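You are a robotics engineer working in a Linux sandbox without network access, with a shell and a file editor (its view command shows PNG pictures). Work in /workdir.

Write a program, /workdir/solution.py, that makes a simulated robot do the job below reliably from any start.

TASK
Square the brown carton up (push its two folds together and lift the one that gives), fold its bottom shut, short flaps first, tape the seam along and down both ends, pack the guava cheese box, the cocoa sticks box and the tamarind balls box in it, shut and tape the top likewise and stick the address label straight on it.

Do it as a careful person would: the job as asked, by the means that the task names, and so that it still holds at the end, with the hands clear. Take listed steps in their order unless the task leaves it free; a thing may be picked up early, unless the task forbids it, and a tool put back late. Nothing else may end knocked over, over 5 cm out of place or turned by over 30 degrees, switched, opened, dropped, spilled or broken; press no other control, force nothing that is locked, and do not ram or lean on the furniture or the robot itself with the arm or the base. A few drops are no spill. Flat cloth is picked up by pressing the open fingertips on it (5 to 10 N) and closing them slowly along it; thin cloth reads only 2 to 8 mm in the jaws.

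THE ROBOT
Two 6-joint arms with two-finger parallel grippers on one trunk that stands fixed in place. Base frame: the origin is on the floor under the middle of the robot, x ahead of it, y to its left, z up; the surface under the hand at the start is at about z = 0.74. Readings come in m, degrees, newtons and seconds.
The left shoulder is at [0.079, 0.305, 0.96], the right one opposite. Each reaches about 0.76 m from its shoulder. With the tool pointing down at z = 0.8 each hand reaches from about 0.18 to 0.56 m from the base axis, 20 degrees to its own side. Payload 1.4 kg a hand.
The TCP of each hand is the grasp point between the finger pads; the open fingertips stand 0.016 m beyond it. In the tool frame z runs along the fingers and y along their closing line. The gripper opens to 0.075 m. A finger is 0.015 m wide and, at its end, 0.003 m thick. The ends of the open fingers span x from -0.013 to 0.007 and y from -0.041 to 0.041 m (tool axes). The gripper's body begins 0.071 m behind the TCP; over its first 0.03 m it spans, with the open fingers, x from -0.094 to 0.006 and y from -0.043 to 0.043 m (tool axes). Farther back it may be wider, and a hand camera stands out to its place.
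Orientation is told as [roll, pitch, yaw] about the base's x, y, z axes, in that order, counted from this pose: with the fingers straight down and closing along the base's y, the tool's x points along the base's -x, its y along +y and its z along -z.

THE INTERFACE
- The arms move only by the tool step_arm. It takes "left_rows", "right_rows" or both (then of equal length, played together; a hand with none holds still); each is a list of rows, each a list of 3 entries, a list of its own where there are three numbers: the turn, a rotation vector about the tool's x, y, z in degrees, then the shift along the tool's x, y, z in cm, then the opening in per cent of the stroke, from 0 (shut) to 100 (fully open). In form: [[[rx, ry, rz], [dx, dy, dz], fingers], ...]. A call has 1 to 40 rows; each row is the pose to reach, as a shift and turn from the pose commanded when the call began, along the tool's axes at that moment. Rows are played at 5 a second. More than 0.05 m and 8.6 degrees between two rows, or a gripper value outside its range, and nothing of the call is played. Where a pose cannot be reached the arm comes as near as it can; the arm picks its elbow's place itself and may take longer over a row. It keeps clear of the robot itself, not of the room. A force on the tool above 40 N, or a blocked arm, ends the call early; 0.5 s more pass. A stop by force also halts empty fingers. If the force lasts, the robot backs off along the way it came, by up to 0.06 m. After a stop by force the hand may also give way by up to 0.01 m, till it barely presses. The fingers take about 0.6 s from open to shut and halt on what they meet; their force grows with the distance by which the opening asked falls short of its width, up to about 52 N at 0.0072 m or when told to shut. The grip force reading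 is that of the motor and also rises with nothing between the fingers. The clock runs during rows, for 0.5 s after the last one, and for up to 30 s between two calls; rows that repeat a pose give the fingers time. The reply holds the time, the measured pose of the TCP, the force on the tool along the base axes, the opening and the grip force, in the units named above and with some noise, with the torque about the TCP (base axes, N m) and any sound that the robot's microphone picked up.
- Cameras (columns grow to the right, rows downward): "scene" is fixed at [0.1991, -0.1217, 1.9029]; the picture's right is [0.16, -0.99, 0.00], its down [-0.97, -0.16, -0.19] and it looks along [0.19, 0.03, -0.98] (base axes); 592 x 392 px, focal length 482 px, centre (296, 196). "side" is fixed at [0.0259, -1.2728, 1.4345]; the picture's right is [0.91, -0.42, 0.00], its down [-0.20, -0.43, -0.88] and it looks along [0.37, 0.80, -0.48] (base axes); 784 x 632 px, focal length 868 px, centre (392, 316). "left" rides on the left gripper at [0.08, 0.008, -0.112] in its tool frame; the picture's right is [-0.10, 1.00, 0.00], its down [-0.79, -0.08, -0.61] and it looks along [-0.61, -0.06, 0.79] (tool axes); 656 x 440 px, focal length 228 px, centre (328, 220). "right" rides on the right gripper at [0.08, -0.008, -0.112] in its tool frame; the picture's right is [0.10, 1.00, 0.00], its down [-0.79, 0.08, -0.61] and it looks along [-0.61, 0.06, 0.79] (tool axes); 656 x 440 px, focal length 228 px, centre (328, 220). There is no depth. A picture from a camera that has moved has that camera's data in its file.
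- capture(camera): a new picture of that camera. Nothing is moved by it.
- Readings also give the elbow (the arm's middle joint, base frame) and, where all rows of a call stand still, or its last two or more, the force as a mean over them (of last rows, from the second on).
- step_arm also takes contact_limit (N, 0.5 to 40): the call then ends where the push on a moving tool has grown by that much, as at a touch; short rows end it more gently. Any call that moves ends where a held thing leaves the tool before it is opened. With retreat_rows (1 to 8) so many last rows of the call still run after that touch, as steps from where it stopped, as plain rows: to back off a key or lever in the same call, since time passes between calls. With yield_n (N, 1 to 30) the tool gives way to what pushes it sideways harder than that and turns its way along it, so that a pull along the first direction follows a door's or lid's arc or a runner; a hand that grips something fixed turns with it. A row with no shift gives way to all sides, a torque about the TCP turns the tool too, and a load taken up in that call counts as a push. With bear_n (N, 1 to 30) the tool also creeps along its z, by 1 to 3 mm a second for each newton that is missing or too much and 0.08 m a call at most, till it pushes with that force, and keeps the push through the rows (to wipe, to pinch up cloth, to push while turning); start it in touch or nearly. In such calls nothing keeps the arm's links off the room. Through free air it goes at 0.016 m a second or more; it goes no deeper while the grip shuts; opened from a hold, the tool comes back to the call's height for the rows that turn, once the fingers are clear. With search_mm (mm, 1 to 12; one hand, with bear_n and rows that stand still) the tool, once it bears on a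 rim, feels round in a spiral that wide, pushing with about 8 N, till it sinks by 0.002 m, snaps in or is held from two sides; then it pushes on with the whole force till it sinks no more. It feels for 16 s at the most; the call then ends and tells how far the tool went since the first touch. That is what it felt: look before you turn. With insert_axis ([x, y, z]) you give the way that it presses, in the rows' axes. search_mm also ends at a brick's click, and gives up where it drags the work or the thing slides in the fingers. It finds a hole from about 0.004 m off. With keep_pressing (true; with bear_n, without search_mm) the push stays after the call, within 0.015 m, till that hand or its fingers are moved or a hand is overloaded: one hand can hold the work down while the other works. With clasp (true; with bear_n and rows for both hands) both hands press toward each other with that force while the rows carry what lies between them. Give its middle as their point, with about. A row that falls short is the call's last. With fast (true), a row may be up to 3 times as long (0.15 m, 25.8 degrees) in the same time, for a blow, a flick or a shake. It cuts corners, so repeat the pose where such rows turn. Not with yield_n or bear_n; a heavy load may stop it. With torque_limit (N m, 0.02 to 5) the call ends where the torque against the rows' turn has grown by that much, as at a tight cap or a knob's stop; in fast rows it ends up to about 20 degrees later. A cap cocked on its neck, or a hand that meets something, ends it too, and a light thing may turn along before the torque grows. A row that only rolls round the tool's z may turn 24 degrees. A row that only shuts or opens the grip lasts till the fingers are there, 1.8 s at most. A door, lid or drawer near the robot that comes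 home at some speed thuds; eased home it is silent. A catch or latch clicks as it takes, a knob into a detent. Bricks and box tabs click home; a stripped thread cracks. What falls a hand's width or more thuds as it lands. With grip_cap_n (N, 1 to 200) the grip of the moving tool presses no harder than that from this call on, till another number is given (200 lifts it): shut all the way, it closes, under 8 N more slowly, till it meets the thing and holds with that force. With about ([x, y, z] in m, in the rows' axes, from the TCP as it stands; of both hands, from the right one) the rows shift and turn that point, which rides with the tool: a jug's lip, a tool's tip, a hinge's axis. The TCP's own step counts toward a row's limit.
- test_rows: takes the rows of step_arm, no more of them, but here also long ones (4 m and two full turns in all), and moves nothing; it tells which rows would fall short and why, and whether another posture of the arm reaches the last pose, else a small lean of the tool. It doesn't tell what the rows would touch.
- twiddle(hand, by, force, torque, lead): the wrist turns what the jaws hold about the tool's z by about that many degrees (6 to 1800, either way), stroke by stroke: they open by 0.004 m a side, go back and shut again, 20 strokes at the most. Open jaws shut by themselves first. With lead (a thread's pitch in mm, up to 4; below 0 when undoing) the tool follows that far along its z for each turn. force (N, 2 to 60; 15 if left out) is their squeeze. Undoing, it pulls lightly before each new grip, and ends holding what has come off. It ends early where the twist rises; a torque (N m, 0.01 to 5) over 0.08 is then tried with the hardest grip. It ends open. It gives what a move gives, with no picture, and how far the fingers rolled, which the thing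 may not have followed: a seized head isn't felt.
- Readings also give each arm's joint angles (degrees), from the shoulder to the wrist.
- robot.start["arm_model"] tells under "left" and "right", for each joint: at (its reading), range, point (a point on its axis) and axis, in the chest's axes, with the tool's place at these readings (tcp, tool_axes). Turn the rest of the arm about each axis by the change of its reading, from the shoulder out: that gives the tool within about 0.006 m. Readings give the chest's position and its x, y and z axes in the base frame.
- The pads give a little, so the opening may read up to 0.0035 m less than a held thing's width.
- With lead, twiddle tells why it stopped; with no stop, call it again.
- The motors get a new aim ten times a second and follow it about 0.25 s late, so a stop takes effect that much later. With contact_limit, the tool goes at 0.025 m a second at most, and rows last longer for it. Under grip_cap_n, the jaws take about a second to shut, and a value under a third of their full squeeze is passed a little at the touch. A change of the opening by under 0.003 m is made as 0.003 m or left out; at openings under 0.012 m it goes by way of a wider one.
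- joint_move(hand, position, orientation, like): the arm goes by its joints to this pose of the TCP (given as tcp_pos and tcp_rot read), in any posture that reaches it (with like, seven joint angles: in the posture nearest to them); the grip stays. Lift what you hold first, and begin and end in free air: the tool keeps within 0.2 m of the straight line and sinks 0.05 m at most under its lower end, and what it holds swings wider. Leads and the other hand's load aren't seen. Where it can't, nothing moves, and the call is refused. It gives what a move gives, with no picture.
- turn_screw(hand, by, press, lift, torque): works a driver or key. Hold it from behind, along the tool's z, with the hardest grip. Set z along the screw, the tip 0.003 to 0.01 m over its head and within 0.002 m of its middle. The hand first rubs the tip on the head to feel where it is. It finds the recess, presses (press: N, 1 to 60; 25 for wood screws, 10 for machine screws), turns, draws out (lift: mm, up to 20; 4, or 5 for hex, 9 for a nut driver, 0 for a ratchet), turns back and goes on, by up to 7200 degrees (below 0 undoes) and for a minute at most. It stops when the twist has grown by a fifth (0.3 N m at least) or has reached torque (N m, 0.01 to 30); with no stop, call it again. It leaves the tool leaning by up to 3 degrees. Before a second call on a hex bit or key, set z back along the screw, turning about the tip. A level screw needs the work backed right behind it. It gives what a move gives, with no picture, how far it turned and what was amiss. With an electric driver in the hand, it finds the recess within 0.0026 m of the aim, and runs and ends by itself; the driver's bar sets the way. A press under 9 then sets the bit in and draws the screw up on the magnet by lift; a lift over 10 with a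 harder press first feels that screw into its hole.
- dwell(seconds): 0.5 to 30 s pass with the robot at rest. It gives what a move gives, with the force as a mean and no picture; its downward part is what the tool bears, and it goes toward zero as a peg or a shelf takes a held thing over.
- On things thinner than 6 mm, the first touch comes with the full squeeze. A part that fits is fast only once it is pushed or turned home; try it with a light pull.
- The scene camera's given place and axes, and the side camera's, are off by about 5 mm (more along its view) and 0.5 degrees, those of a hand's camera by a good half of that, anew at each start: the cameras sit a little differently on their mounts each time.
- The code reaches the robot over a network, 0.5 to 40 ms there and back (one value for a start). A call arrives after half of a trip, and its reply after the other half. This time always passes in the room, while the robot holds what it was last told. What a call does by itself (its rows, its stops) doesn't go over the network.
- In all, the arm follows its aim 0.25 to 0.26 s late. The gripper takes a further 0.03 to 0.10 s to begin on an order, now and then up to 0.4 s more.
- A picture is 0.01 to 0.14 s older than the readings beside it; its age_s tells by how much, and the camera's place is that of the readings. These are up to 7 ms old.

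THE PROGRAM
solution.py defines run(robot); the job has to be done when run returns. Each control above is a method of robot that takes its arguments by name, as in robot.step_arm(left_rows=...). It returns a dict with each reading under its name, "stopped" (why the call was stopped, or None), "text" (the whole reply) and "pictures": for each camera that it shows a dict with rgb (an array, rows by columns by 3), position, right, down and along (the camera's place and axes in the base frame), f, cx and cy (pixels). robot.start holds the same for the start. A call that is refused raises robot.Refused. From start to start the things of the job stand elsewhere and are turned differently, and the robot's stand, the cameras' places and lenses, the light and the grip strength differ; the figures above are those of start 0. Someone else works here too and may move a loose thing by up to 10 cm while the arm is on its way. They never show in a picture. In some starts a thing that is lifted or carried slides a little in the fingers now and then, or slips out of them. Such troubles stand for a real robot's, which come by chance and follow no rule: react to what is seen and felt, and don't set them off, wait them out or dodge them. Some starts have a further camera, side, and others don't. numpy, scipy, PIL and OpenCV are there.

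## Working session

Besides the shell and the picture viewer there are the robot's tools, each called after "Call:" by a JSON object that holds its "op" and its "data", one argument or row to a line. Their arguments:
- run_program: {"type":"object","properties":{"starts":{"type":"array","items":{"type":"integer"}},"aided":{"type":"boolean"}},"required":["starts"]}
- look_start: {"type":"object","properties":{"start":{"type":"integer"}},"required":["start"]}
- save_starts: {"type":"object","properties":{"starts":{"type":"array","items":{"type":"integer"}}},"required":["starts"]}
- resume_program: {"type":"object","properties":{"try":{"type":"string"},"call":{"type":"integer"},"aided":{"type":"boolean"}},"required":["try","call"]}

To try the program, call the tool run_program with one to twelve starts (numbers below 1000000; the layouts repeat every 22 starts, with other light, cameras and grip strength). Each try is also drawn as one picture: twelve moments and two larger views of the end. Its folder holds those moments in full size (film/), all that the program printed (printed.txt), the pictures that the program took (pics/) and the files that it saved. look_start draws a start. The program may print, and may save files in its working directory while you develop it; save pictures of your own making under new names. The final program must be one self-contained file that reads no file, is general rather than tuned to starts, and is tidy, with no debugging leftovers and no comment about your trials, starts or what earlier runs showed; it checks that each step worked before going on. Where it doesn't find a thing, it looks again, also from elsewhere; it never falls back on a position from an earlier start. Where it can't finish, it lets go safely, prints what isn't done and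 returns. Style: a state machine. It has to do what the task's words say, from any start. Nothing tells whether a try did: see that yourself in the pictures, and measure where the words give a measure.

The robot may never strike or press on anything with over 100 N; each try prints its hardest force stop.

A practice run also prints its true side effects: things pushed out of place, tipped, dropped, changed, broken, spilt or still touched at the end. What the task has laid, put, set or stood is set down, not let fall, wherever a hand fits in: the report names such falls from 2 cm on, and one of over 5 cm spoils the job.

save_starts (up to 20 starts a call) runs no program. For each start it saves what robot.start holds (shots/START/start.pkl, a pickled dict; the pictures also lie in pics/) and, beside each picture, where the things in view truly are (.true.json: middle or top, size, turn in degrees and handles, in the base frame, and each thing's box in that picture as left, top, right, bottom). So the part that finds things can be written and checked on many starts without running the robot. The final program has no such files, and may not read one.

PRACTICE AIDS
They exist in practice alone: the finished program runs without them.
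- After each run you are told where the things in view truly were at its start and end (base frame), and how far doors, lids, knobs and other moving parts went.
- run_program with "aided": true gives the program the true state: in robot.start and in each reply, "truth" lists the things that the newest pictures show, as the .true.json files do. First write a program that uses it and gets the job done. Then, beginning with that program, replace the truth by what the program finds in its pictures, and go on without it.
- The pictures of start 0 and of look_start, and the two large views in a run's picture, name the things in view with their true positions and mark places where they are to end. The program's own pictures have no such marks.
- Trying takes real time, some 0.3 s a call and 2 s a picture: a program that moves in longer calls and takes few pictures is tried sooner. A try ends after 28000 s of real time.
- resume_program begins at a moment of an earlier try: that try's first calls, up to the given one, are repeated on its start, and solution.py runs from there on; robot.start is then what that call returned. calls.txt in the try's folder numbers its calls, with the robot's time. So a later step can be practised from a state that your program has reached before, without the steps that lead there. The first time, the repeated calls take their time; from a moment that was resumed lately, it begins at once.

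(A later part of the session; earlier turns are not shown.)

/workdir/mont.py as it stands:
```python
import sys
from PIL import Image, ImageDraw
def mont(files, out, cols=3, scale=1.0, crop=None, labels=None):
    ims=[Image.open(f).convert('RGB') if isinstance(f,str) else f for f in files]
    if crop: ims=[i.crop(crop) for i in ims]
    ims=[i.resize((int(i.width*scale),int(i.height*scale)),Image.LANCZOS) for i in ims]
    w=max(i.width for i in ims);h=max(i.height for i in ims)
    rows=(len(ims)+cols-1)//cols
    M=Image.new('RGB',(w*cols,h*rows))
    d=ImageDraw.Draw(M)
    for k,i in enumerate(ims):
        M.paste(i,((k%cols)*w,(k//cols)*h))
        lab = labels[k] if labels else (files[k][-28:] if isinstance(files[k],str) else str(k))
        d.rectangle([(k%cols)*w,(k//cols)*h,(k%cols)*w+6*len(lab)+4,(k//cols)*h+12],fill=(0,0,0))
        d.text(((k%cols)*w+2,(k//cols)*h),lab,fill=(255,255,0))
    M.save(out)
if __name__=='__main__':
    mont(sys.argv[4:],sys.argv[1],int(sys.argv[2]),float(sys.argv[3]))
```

View /workdir/tmp/a.png

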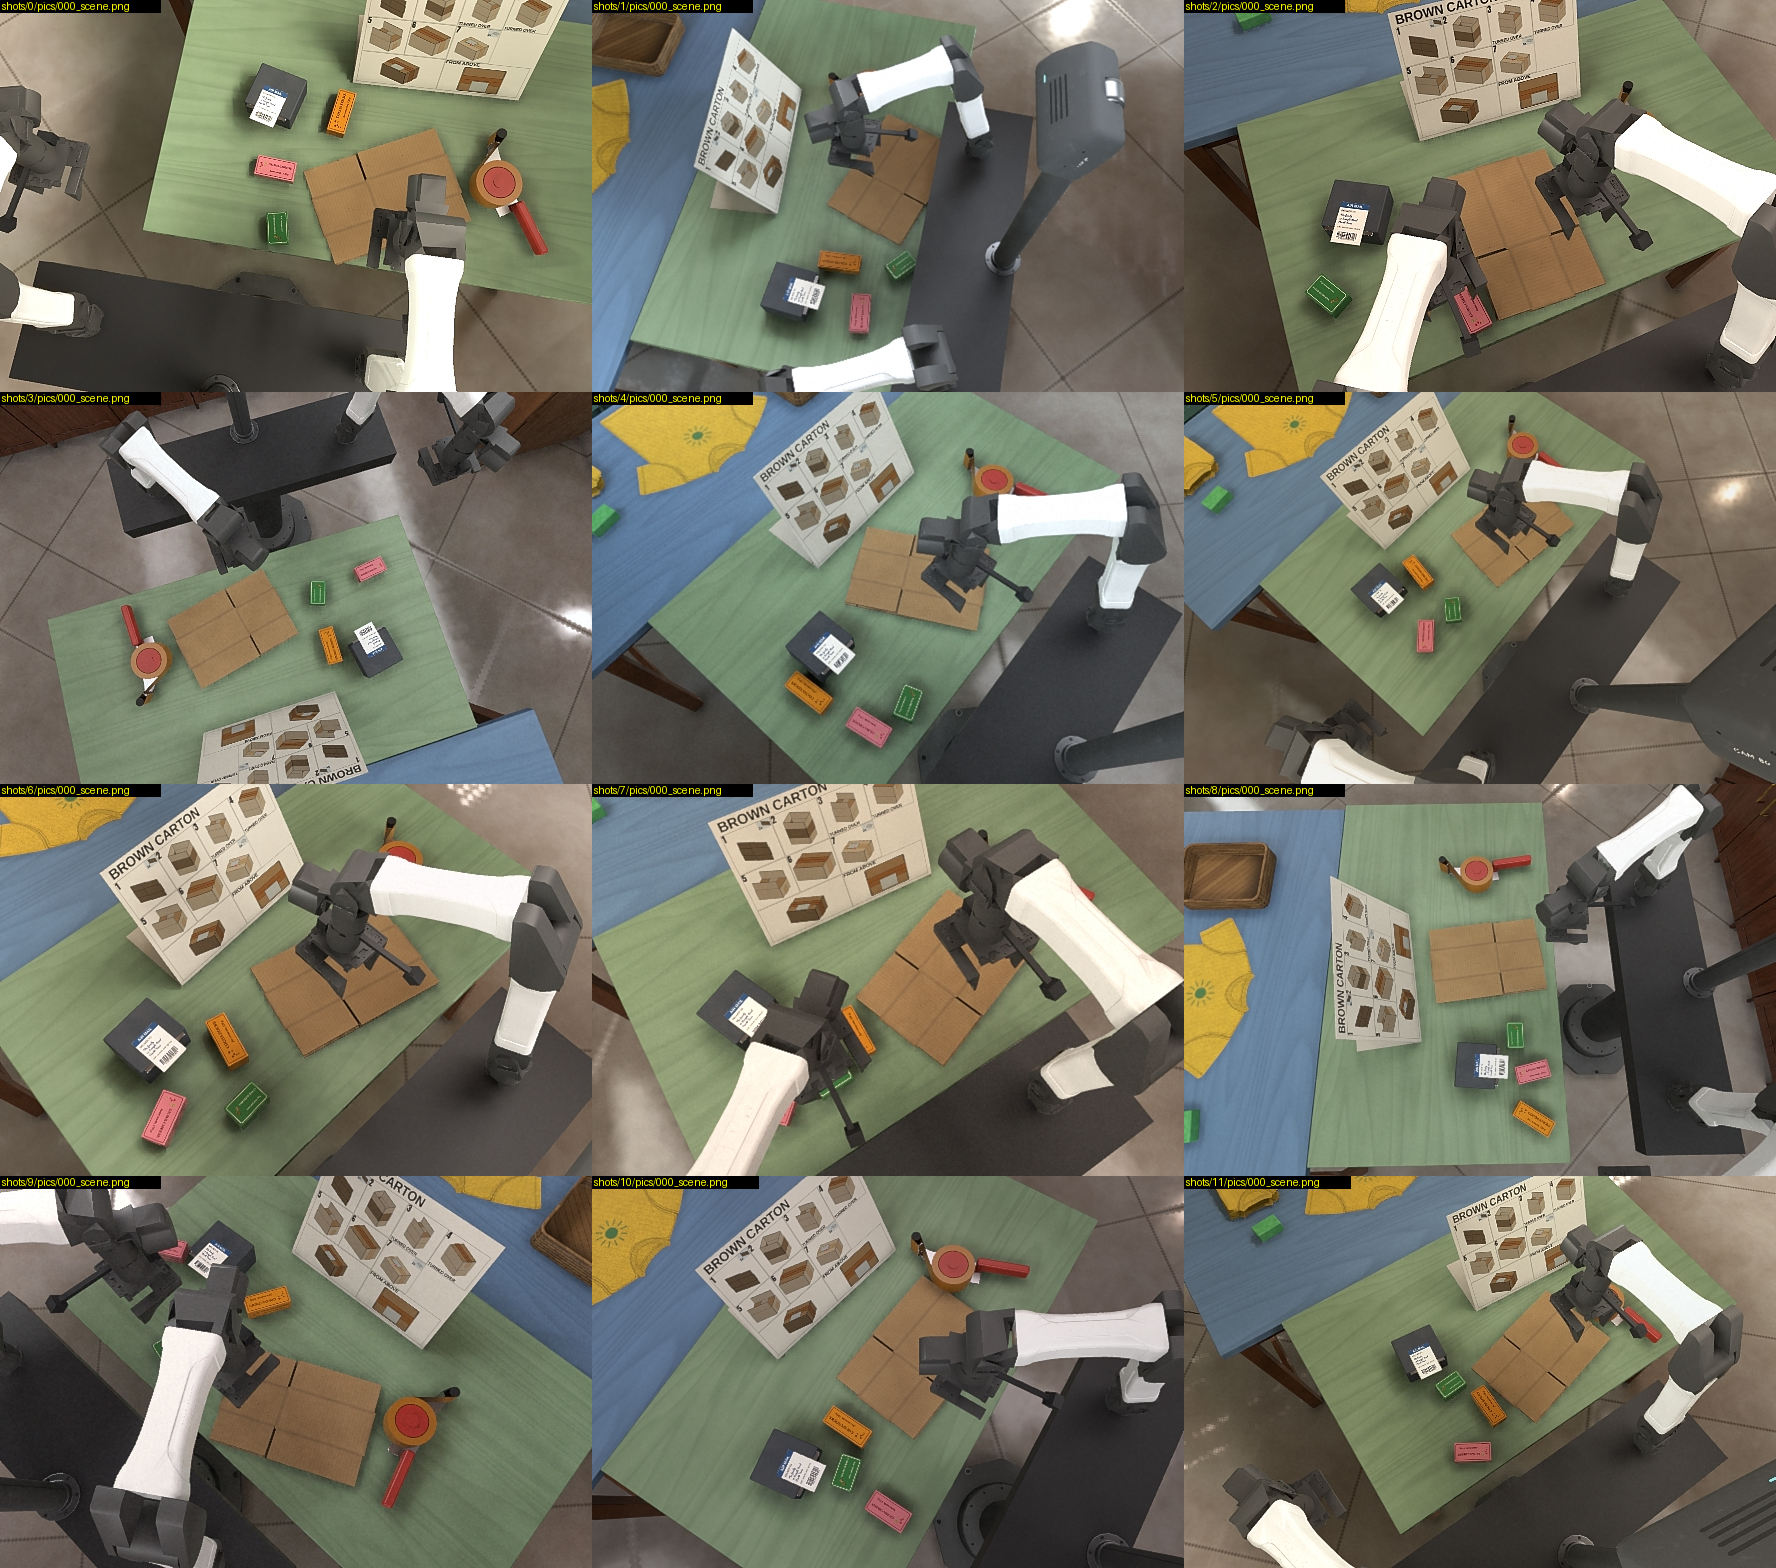

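View /workdir/tmp/b.png

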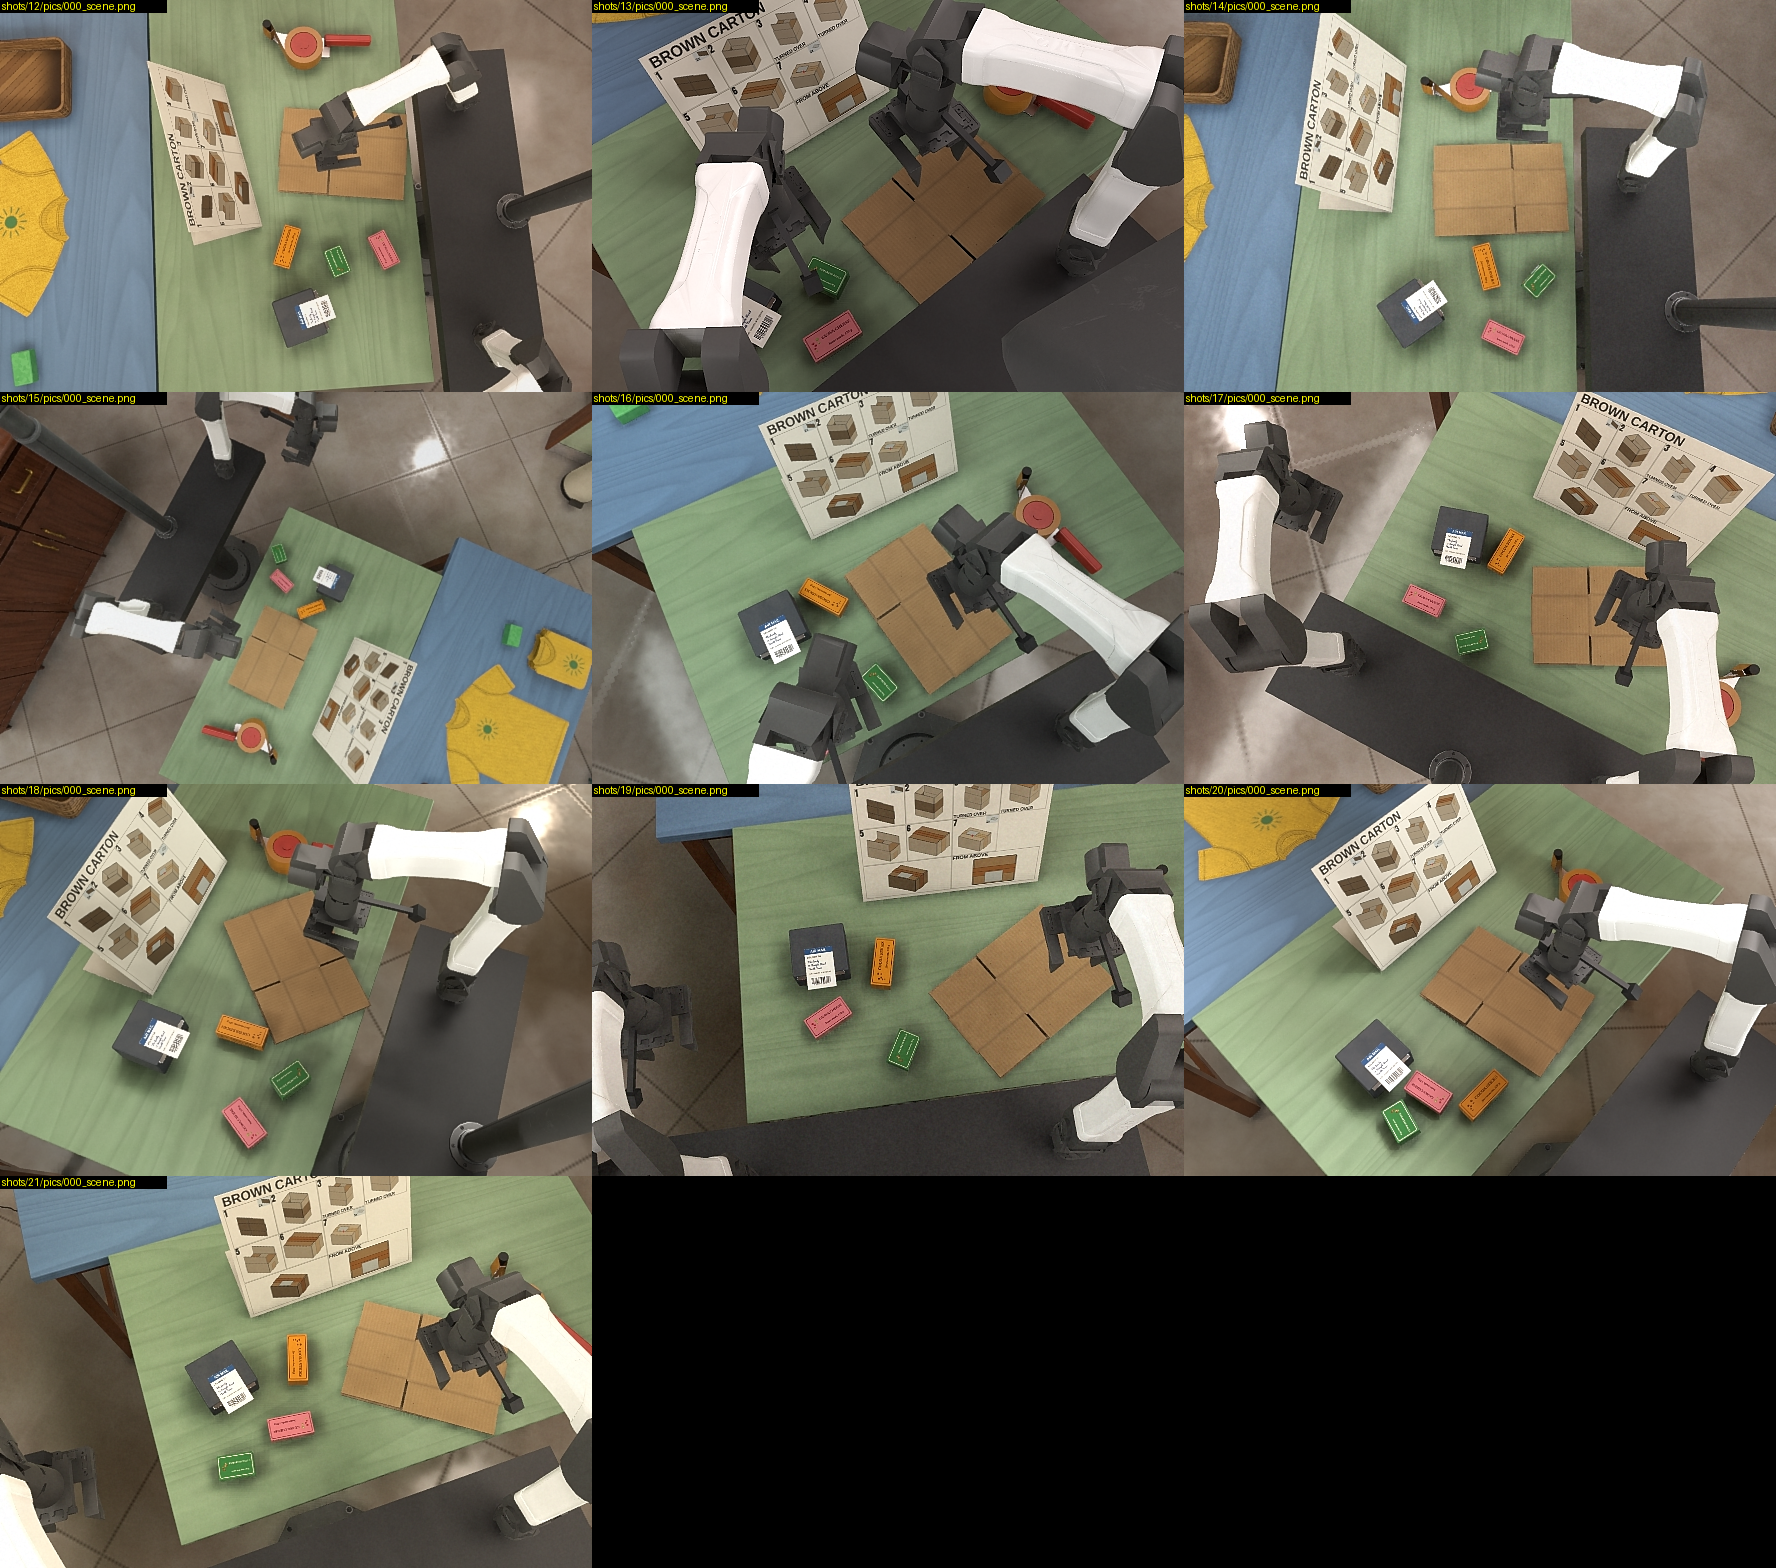

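```bash
cd /workdir; python3 mont.py tmp/a.png 3 0.8 $(for i in 1 2 3 5 8 11 12 14 15; do echo shots/$i/pics/000_side.png; done)
python3 - <<'EOF'
import json,pickle,glob
for s in range(22):
    d=pickle.load(open(f'shots/{s}/start.pkl','rb'))
    p=d['pictures']['side']
    print(s,p['position'],p['along'],p['f'],p['rgb'].shape, d['pictures']['left']['f'],d['pictures']['right']['f'])
th={}
for s in [11,14,13]:
  for f in glob.glob(f'shots/{s}/pics/*.true.json'):
    for t in json.load(open(f))['things']:
        if t['name'] in('red tape gun','leaflet','label feeder'): print(s,f,t)
EOF
```

```text
0 [ 0.0259 -1.2728  1.4345] [ 0.367   0.7986 -0.4771] 868.2 (632, 784, 3) 228.2 228.2
1 [ 0.2    -1.2699  1.2217] [ 0.1194  0.9448 -0.3052] 868.2 (632, 784, 3) 228.2 228.2
2 [-0.0665  1.0747  1.3654] [ 0.3898 -0.8328 -0.393 ] 868.2 (632, 784, 3) 228.2 228.2
3 [ 0.1605 -1.1465  1.363 ] [ 0.31    0.8404 -0.4445] 868.2 (632, 784, 3) 228.2 228.2
4 [ 0.3808 -0.8682  1.1214] [ 0.1939  0.9223 -0.3343] 811.8 (632, 784, 3) 228.2 228.2
5 [-0.2382 -1.1033  1.1941] [ 0.5426  0.7884 -0.2898] 868.2 (632, 784, 3) 228.2 228.2
6 [-0.064  -1.1697  1.1895] [ 0.4407  0.8502 -0.2879] 868.2 (632, 784, 3) 228.2 228.2
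7 [ 0.1472 -0.9522  1.169 ] [ 0.2689  0.8525 -0.4484] 821.3 (632, 784, 3) 228.2 228.2
8 [ 0.4937 -0.7304  1.2365] [ 0.0041  0.8666 -0.4991] 647.3 (632, 784, 3) 228.2 228.2
9 [ 0.156  -0.8439  1.1863] [ 0.3221  0.838  -0.4405] 722.9 (632, 784, 3) 228.2 228.2
10 [-0.1522 -0.9859  1.3402] [ 0.5156  0.7474 -0.419 ] 868.2 (632, 784, 3) 228.2 228.2
11 [ 0.1787 -1.0326  1.1021] [ 0.3202  0.8964 -0.3064] 783.6 (632, 784, 3) 228.2 228.2
12 [ 0.1936 -0.8486  1.1569] [ 0.335   0.858  -0.3893] 769.6 (632, 784, 3) 228.2 228.2
13 [0.1264 0.6829 1.1879] [ 0.2175 -0.9024 -0.3718] 776.5 (632, 784, 3) 228.2 228.2
14 [-0.0065 -1.0252  1.1973] [ 0.4571  0.807  -0.3739] 676.0 (632, 784, 3) 228.2 228.2
15 [-0.0994 -0.6769  1.2408] [ 0.6488  0.6121 -0.4521] 614.5 (632, 784, 3) 228.2 228.2
16 [ 0.1054 -0.8247  1.1358] [ 0.4758  0.8079 -0.3477] 779.2 (632, 784, 3) 228.2 228.2
17 [ 0.0576 -1.071   1.4142] [ 0.306   0.8108 -0.4989] 868.2 (632, 784, 3) 228.2 228.2
18 [ 0.0516 -0.8888  1.2729] [ 0.4378  0.7327 -0.5211] 715.5 (632, 784, 3) 228.2 228.2
19 [ 0.1131 -0.8918  1.2943] [ 0.2721  0.7795 -0.5642] 726.0 (632, 784, 3) 228.2 228.2
20 [-0.0114 -0.6578  1.2932] [ 0.5563  0.638  -0.5325] 614.2 (632, 784, 3) 228.2 228.2
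21 [-0.0146 -0.8662  1.1321] [ 0.5247  0.7745 -0.3532] 796.3 (632, 784, 3) 228.2 228.2
11 shots/11/pics/000_side.true.json {'name': 'red tape gun', 'centre': [0.406, -0.531, 0.769], 'size': [0.307, 0.125, 0.058], 'yaw': 8.0, 'tilt': 0, 'foot_top_z': [0.74, 0.798], 'handles': [[0.316, -0.561, 0.769]], 'box': [274, 428, 653, 592]}
11 shots/11/pics/000_scene.true.json {'name': 'red tape gun', 'centre': [0.406, -0.531, 0.769], 'size': [0.307, 0.125, 0.058], 'yaw': 8.0, 'tilt': 0, 'foot_top_z': [0.74, 0.798], 'handles': [[0.316, -0.561, 0.769]], 'box': [411, 108, 478, 167]}
11 shots/11/pics/000_right.true.json {'name': 'red tape gun', 'centre': [0.406, -0.531, 0.769], 'size': [0.307, 0.125, 0.058], 'yaw': 8.0, 'tilt': 0, 'foot_top_z': [0.74, 0.798], 'handles': [[0.316, -0.561, 0.769]], 'box': [76, 24, 226, 241]}
11 shots/11/pics/000_left.true.json {'name': 'red tape gun', 'centre': [0.406, -0.531, 0.769], 'size': [0.307, 0.125, 0.058], 'yaw': 8.0, 'tilt': 0, 'foot_top_z': [0.74, 0.798], 'handles': [[0.316, -0.561, 0.769]]}
14 shots/14/pics/000_side.true.json {'name': 'red tape gun', 'centre': [0.425, -0.589, 0.769], 'size': [0.307, 0.125, 0.058], 'yaw': 24.0, 'tilt': 0, 'foot_top_z': [0.74, 0.798], 'handles': [[0.347, -0.644, 0.769]], 'box': [480, 414, 650, 593]}
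14 shots/14/pics/000_scene.true.json {'name': 'red tape gun', 'centre': [0.425, -0.589, 0.769], 'size': [0.307, 0.125, 0.058], 'yaw': 24.0, 'tilt': 0, 'foot_top_z': [0.74, 0.798], 'handles': [[0.347, -0.644, 0.769]], 'box': [236, 68, 309, 112]}
14 shots/14/pics/000_right.true.json {'name': 'red tape gun', 'centre': [0.425, -0.589, 0.769], 'size': [0.307, 0.125, 0.058], 'yaw': 24.0, 'tilt': 0, 'foot_top_z': [0.74, 0.798], 'handles': [[0.347, -0.644, 0.769]], 'box': [102, 83, 250, 227]}
14 shots/14/pics/000_left.true.json {'name': 'red tape gun', 'centre': [0.425, -0.589, 0.769], 'size': [0.307, 0.125, 0.058], 'yaw': 24.0, 'tilt': 0, 'foot_top_z': [0.74, 0.798], 'handles': [[0.347, -0.644, 0.769]]}
13 shots/13/pics/000_side.true.json {'name': 'label feeder', 'centre': [0.363, 0.211, 0.777], 'size': [0.12, 0.118, 0.075], 'yaw': -65.0, 'tilt': 0, 'foot_top_z': [0.74, 0.815], 'box': [157, 468, 320, 632]}
13 shots/13/pics/000_side.true.json {'name': 'leaflet', 'centre': [0.699, -0.113, 0.873], 'size': [0.42, 0.193, 0.265], 'yaw': -92.0, 'tilt': 0, 'foot_top_z': [0.74, 1.005], 'box': [0, 145, 243, 477]}
13 shots/13/pics/000_scene.true.json {'name': 'label feeder', 'centre': [0.363, 0.211, 0.777], 'size': [0.12, 0.118, 0.075], 'yaw': -65.0, 'tilt': 0, 'foot_top_z': [0.74, 0.815], 'box': [151, 277, 190, 348]}
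13 shots/13/pics/000_scene.true.json {'name': 'leaflet', 'centre': [0.699, -0.113, 0.873], 'size': [0.42, 0.193, 0.265], 'yaw': -92.0, 'tilt': 0, 'foot_top_z': [0.74, 1.005], 'box': [46, 0, 297, 155]}
13 shots/13/pics/000_right.true.json {'name': 'label feeder', 'centre': [0.363, 0.211, 0.777], 'size': [0.12, 0.118, 0.075], 'yaw': -65.0, 'tilt': 0, 'foot_top_z': [0.74, 0.815], 'box': [498, 117, 632, 216]}
13 shots/13/pics/000_right.true.json {'name': 'leaflet', 'centre': [0.699, -0.113, 0.873], 'size': [0.42, 0.193, 0.265], 'yaw': -92.0, 'tilt': 0, 'foot_top_z': [0.74, 1.005], 'box': [255, 240, 445, 396]}
13 shots/13/pics/000_left.true.json {'name': 'label feeder', 'centre': [0.363, 0.211, 0.777], 'size': [0.12, 0.118, 0.075], 'yaw': -65.0, 'tilt': 0, 'foot_top_z': [0.74, 0.815], 'box': [381, 64, 523, 207]}
13 shots/13/pics/000_left.true.json {'name': 'leaflet', 'centre': [0.699, -0.113, 0.873], 'size': [0.42, 0.193, 0.265], 'yaw': -92.0, 'tilt': 0, 'foot_top_z': [0.74, 1.005], 'box': [144, 255, 367, 439]}
```

View /workdir/tmp/a.png

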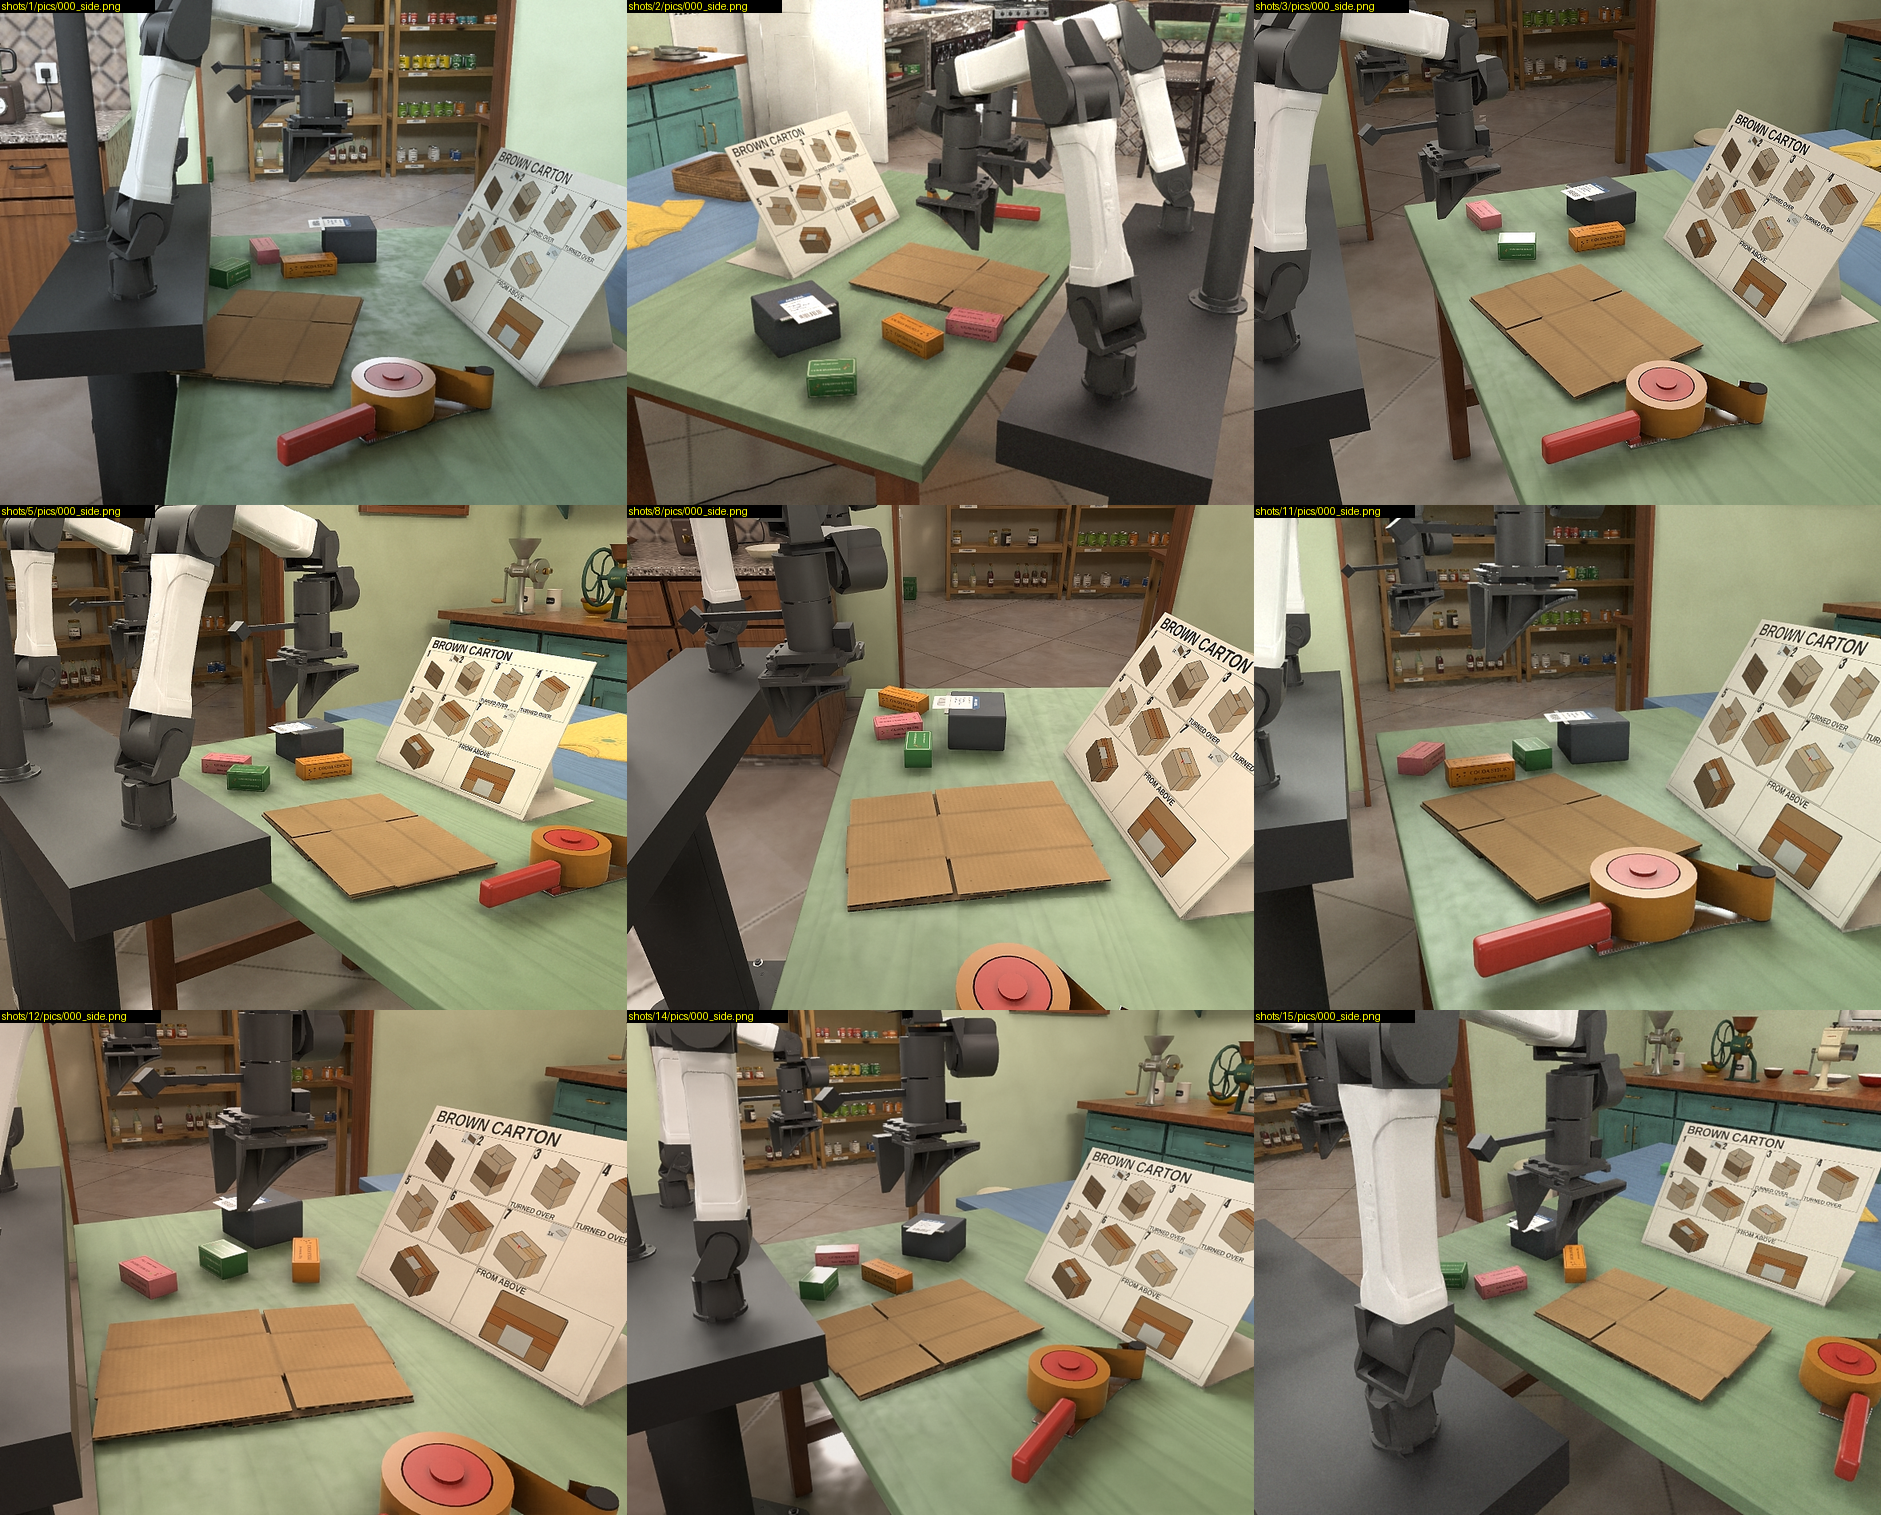

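```bash
cd /workdir; python3 - <<'EOF'
from mont import *
L=lambda s,c,b,k:Image.open(f'shots/{s}/pics/000_{c}.png').crop(b).resize((int((b[2]-b[0])*k),int((b[3]-b[1])*k)),Image.LANCZOS)
mont([L(11,'side',(260,400,680,620),2.2),L(1,'side',(330,420,640,600),2.9),L(0,'scene',(440,110,580,270),3.5),L(10,'scene',(300,40,460,140),5.5),L(12,'side',(430,100,784,420),1.9),L(7,'scene',(100,0,350,180),3.3)],'tmp/a.png',2)
EOF
```

```text
(no output)
```

View /workdir/tmp/a.png

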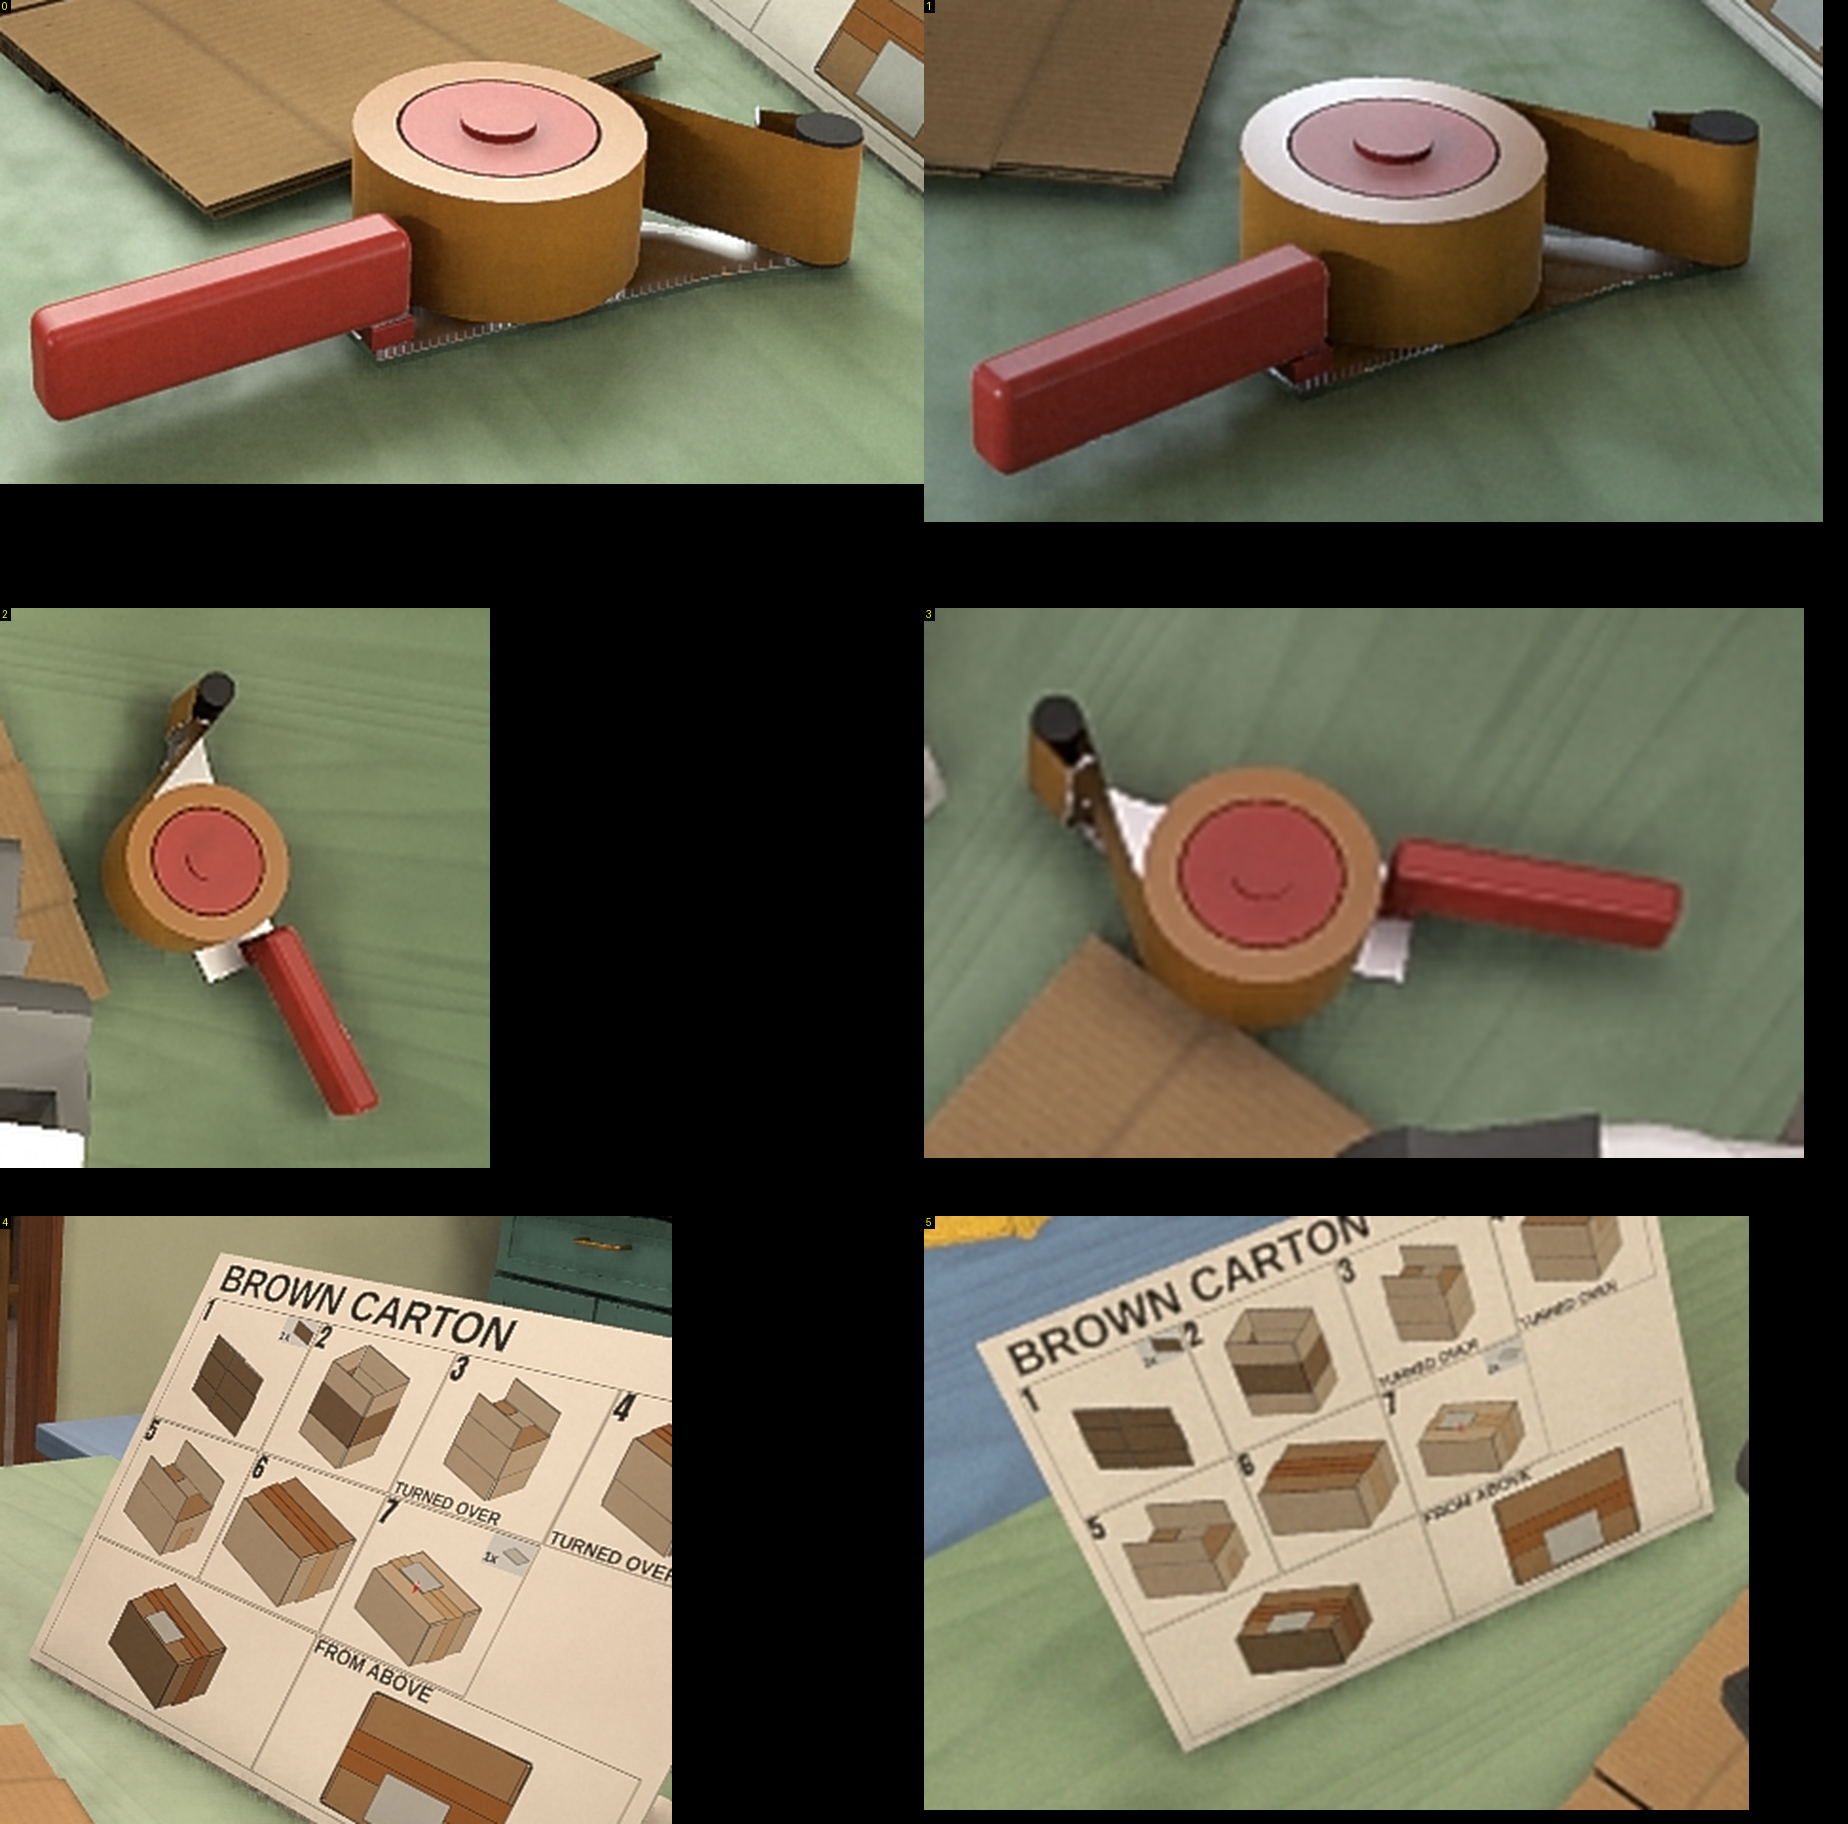

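```bash
cd /workdir; cat > kin.py <<'EOF'
import numpy as np
from scipy.spatial.transform import Rotation as Rot
R0=np.diag([-1.,1.,-1.])
def rz(a): return Rot.from_euler('z',a,degrees=True).as_matrix()
def ry(a): return Rot.from_euler('y',a,degrees=True).as_matrix()
def rx(a): return Rot.from_euler('x',a,degrees=True).as_matrix()
def rpy2R(r): return Rot.from_euler('xyz',r,degrees=True).as_matrix()@R0
def R2rpy(R): return Rot.from_matrix(R@R0).as_euler('xyz',degrees=True)
def unit(v): v=np.asarray(v,float); return v/np.linalg.norm(v)
def frame(z,x=None,y=None):
    z=unit(z)
    if x is not None:
        y=unit(np.cross(z,x)); x=np.cross(y,z)
    else:
        x=unit(np.cross(y,z)); y=np.cross(z,x)
    return np.column_stack([x,y,z])
L1,L2,L3,L4,OFF=0.264,0.2522,0.074,0.1663,0.0439
BEND=13.76
LO=np.array([-148,-88,2,-88,-88,-118.]);HI=np.array([148,118,175,88,88,118.])
def base(h): return np.array([0.06,0.3 if h=='left' else -0.3,0.96])
def ik(h,p,R):
    """yaw, shoulder, elbow, pitch, side, roll ; None if out of reach"""
    w=np.asarray(p)-R[:,2]*L4-R[:,0]*OFF-base(h)
    a=np.degrees(np.arctan2(w[1],w[0]))
    M=rz(-a)@R
    z=M[:,2]
    pitch=np.degrees(np.arctan2(z[0],z[2]))
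    if pitch<-60: pitch+=360
    side=np.degrees(np.arcsin(np.clip(z[1],-1,1)))
    N=(ry(pitch)@rx(-side)).T@M
    roll=np.degrees(np.arctan2(N[1,0],N[0,0]))
    r=np.hypot(w[0],w[1])-0.02-L3*np.sin(np.radians(pitch)); hh=w[2]-L3*np.cos(np.radians(pitch))
    d=np.hypot(r,hh)
    c=(d*d-L1*L1-L2*L2)/(2*L1*L2)
    if abs(c)>1: return None
    e=np.arccos(c)
    s=np.arctan2(r,hh)-np.arctan2(L2*np.sin(e),L1+L2*np.cos(e))
    s=np.degrees(s);e=np.degrees(e)+BEND
    return np.array([a,s,e,pitch-s-e,side,roll])
def margin(h,p,R):
    q=ik(h,p,R)
    if q is None: return -99
    return min((q-LO).min(),(HI-q).min(),q[2]-BEND-10)
EOF
python3 - <<'EOF'
import pickle
from kin import *
for s in [0,2,4,7]:
    d=pickle.load(open(f'shots/{s}/start.pkl','rb'))
    for h in ['left','right']:
        print(h,ik(h,np.array(d[h+'_tcp_pos']),rpy2R(d[h+'_tcp_rot'])).round(1),d[h+'_joint angles'])
EOF
cat > solution.py <<'EOF'
import os, sys, time
import numpy as np
def run(robot):
    print(os.getcwd(), sys.path[:3], __file__ if '__file__' in globals() else None)
    try:
        import kin
        print('import ok')
    except Exception as e:
        print(e)
        sys.path.insert(0,'/workdir')
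        import kin
    print([t['name'] for t in robot.start['truth']])
    t=time.time()
    r=robot.step_arm(right_rows=[[[0,0,0],[-1*i,-1*i,0.5*i],100] for i in range(1,11)])
    print(time.time()-t, r['text'], list(r), list(r['pictures']))
    print(r.get('truth'))
    t=time.time()
    r=robot.step_arm(right_rows=[[[0,0,0],[0,0,0],100]])
    print(time.time()-t, r['text'])
    r=robot.test_rows(right_rows=[[[0,0,0],[-10*i,0,0],100] for i in range(1,6)])
    print(r)
    t=time.time()
    r=robot.capture(camera='right')
    print(time.time()-t, r['text'], list(r), list(r['pictures']))
    print([t['name'] for t in r['truth']])
    r=robot.step_arm(right_rows=[[[0,0,0],[1*i,1*i,-0.5*i],100] for i in range(1,11)])
    print(r['text'])
    t=time.time()
    r=robot.joint_move(hand='right',position=[0.3,-0.5,0.95],orientation=[0,0,-40])
    print(time.time()-t,r['text'])
    r=robot.dwell(seconds=2)
    print(r['text'])
EOF
```

```text
left [ 15.8   6.5 104.1  69.7   0.4  15.6] [-15.7, 6.6, 0.0, 104.0, 69.7, 90.4, -15.5]
right [  0.7  -5.9 103.5  82.3   0.2   0.4] [0.6, -5.9, 0.0, 103.5, 82.3, 89.8, 0.3]
left [-32.7  18.7  88.2  72.9   0.2 -32.3] [32.7, 18.8, 0.0, 88.2, 72.9, 90.3, 32.4]
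right [21.  20.5 85.8 73.5  0.3 20.7] [21.0, 20.5, 0.0, 85.7, 73.5, 89.7, 20.7]
left [36.9 24.4 80.3 74.9  0.6 36.6] [-36.9, 24.4, 0.0, 80.3, 74.9, 90.5, -36.5]
right [31.5 16.6 90.9 72.3 -0.1 31.3] [31.5, 16.7, 0.0, 90.9, 72.3, 90.1, 31.3]
left [-47.8  24.4  80.2  75.6   0.3 -47.5] [47.8, 24.4, 0.0, 80.2, 75.6, 90.3, 47.5]
right [ 1.7 -4.2 98.  86.   0.3  1.4] [1.7, -4.2, 0.0, 98.0, 86.0, 89.7, 1.4]
```

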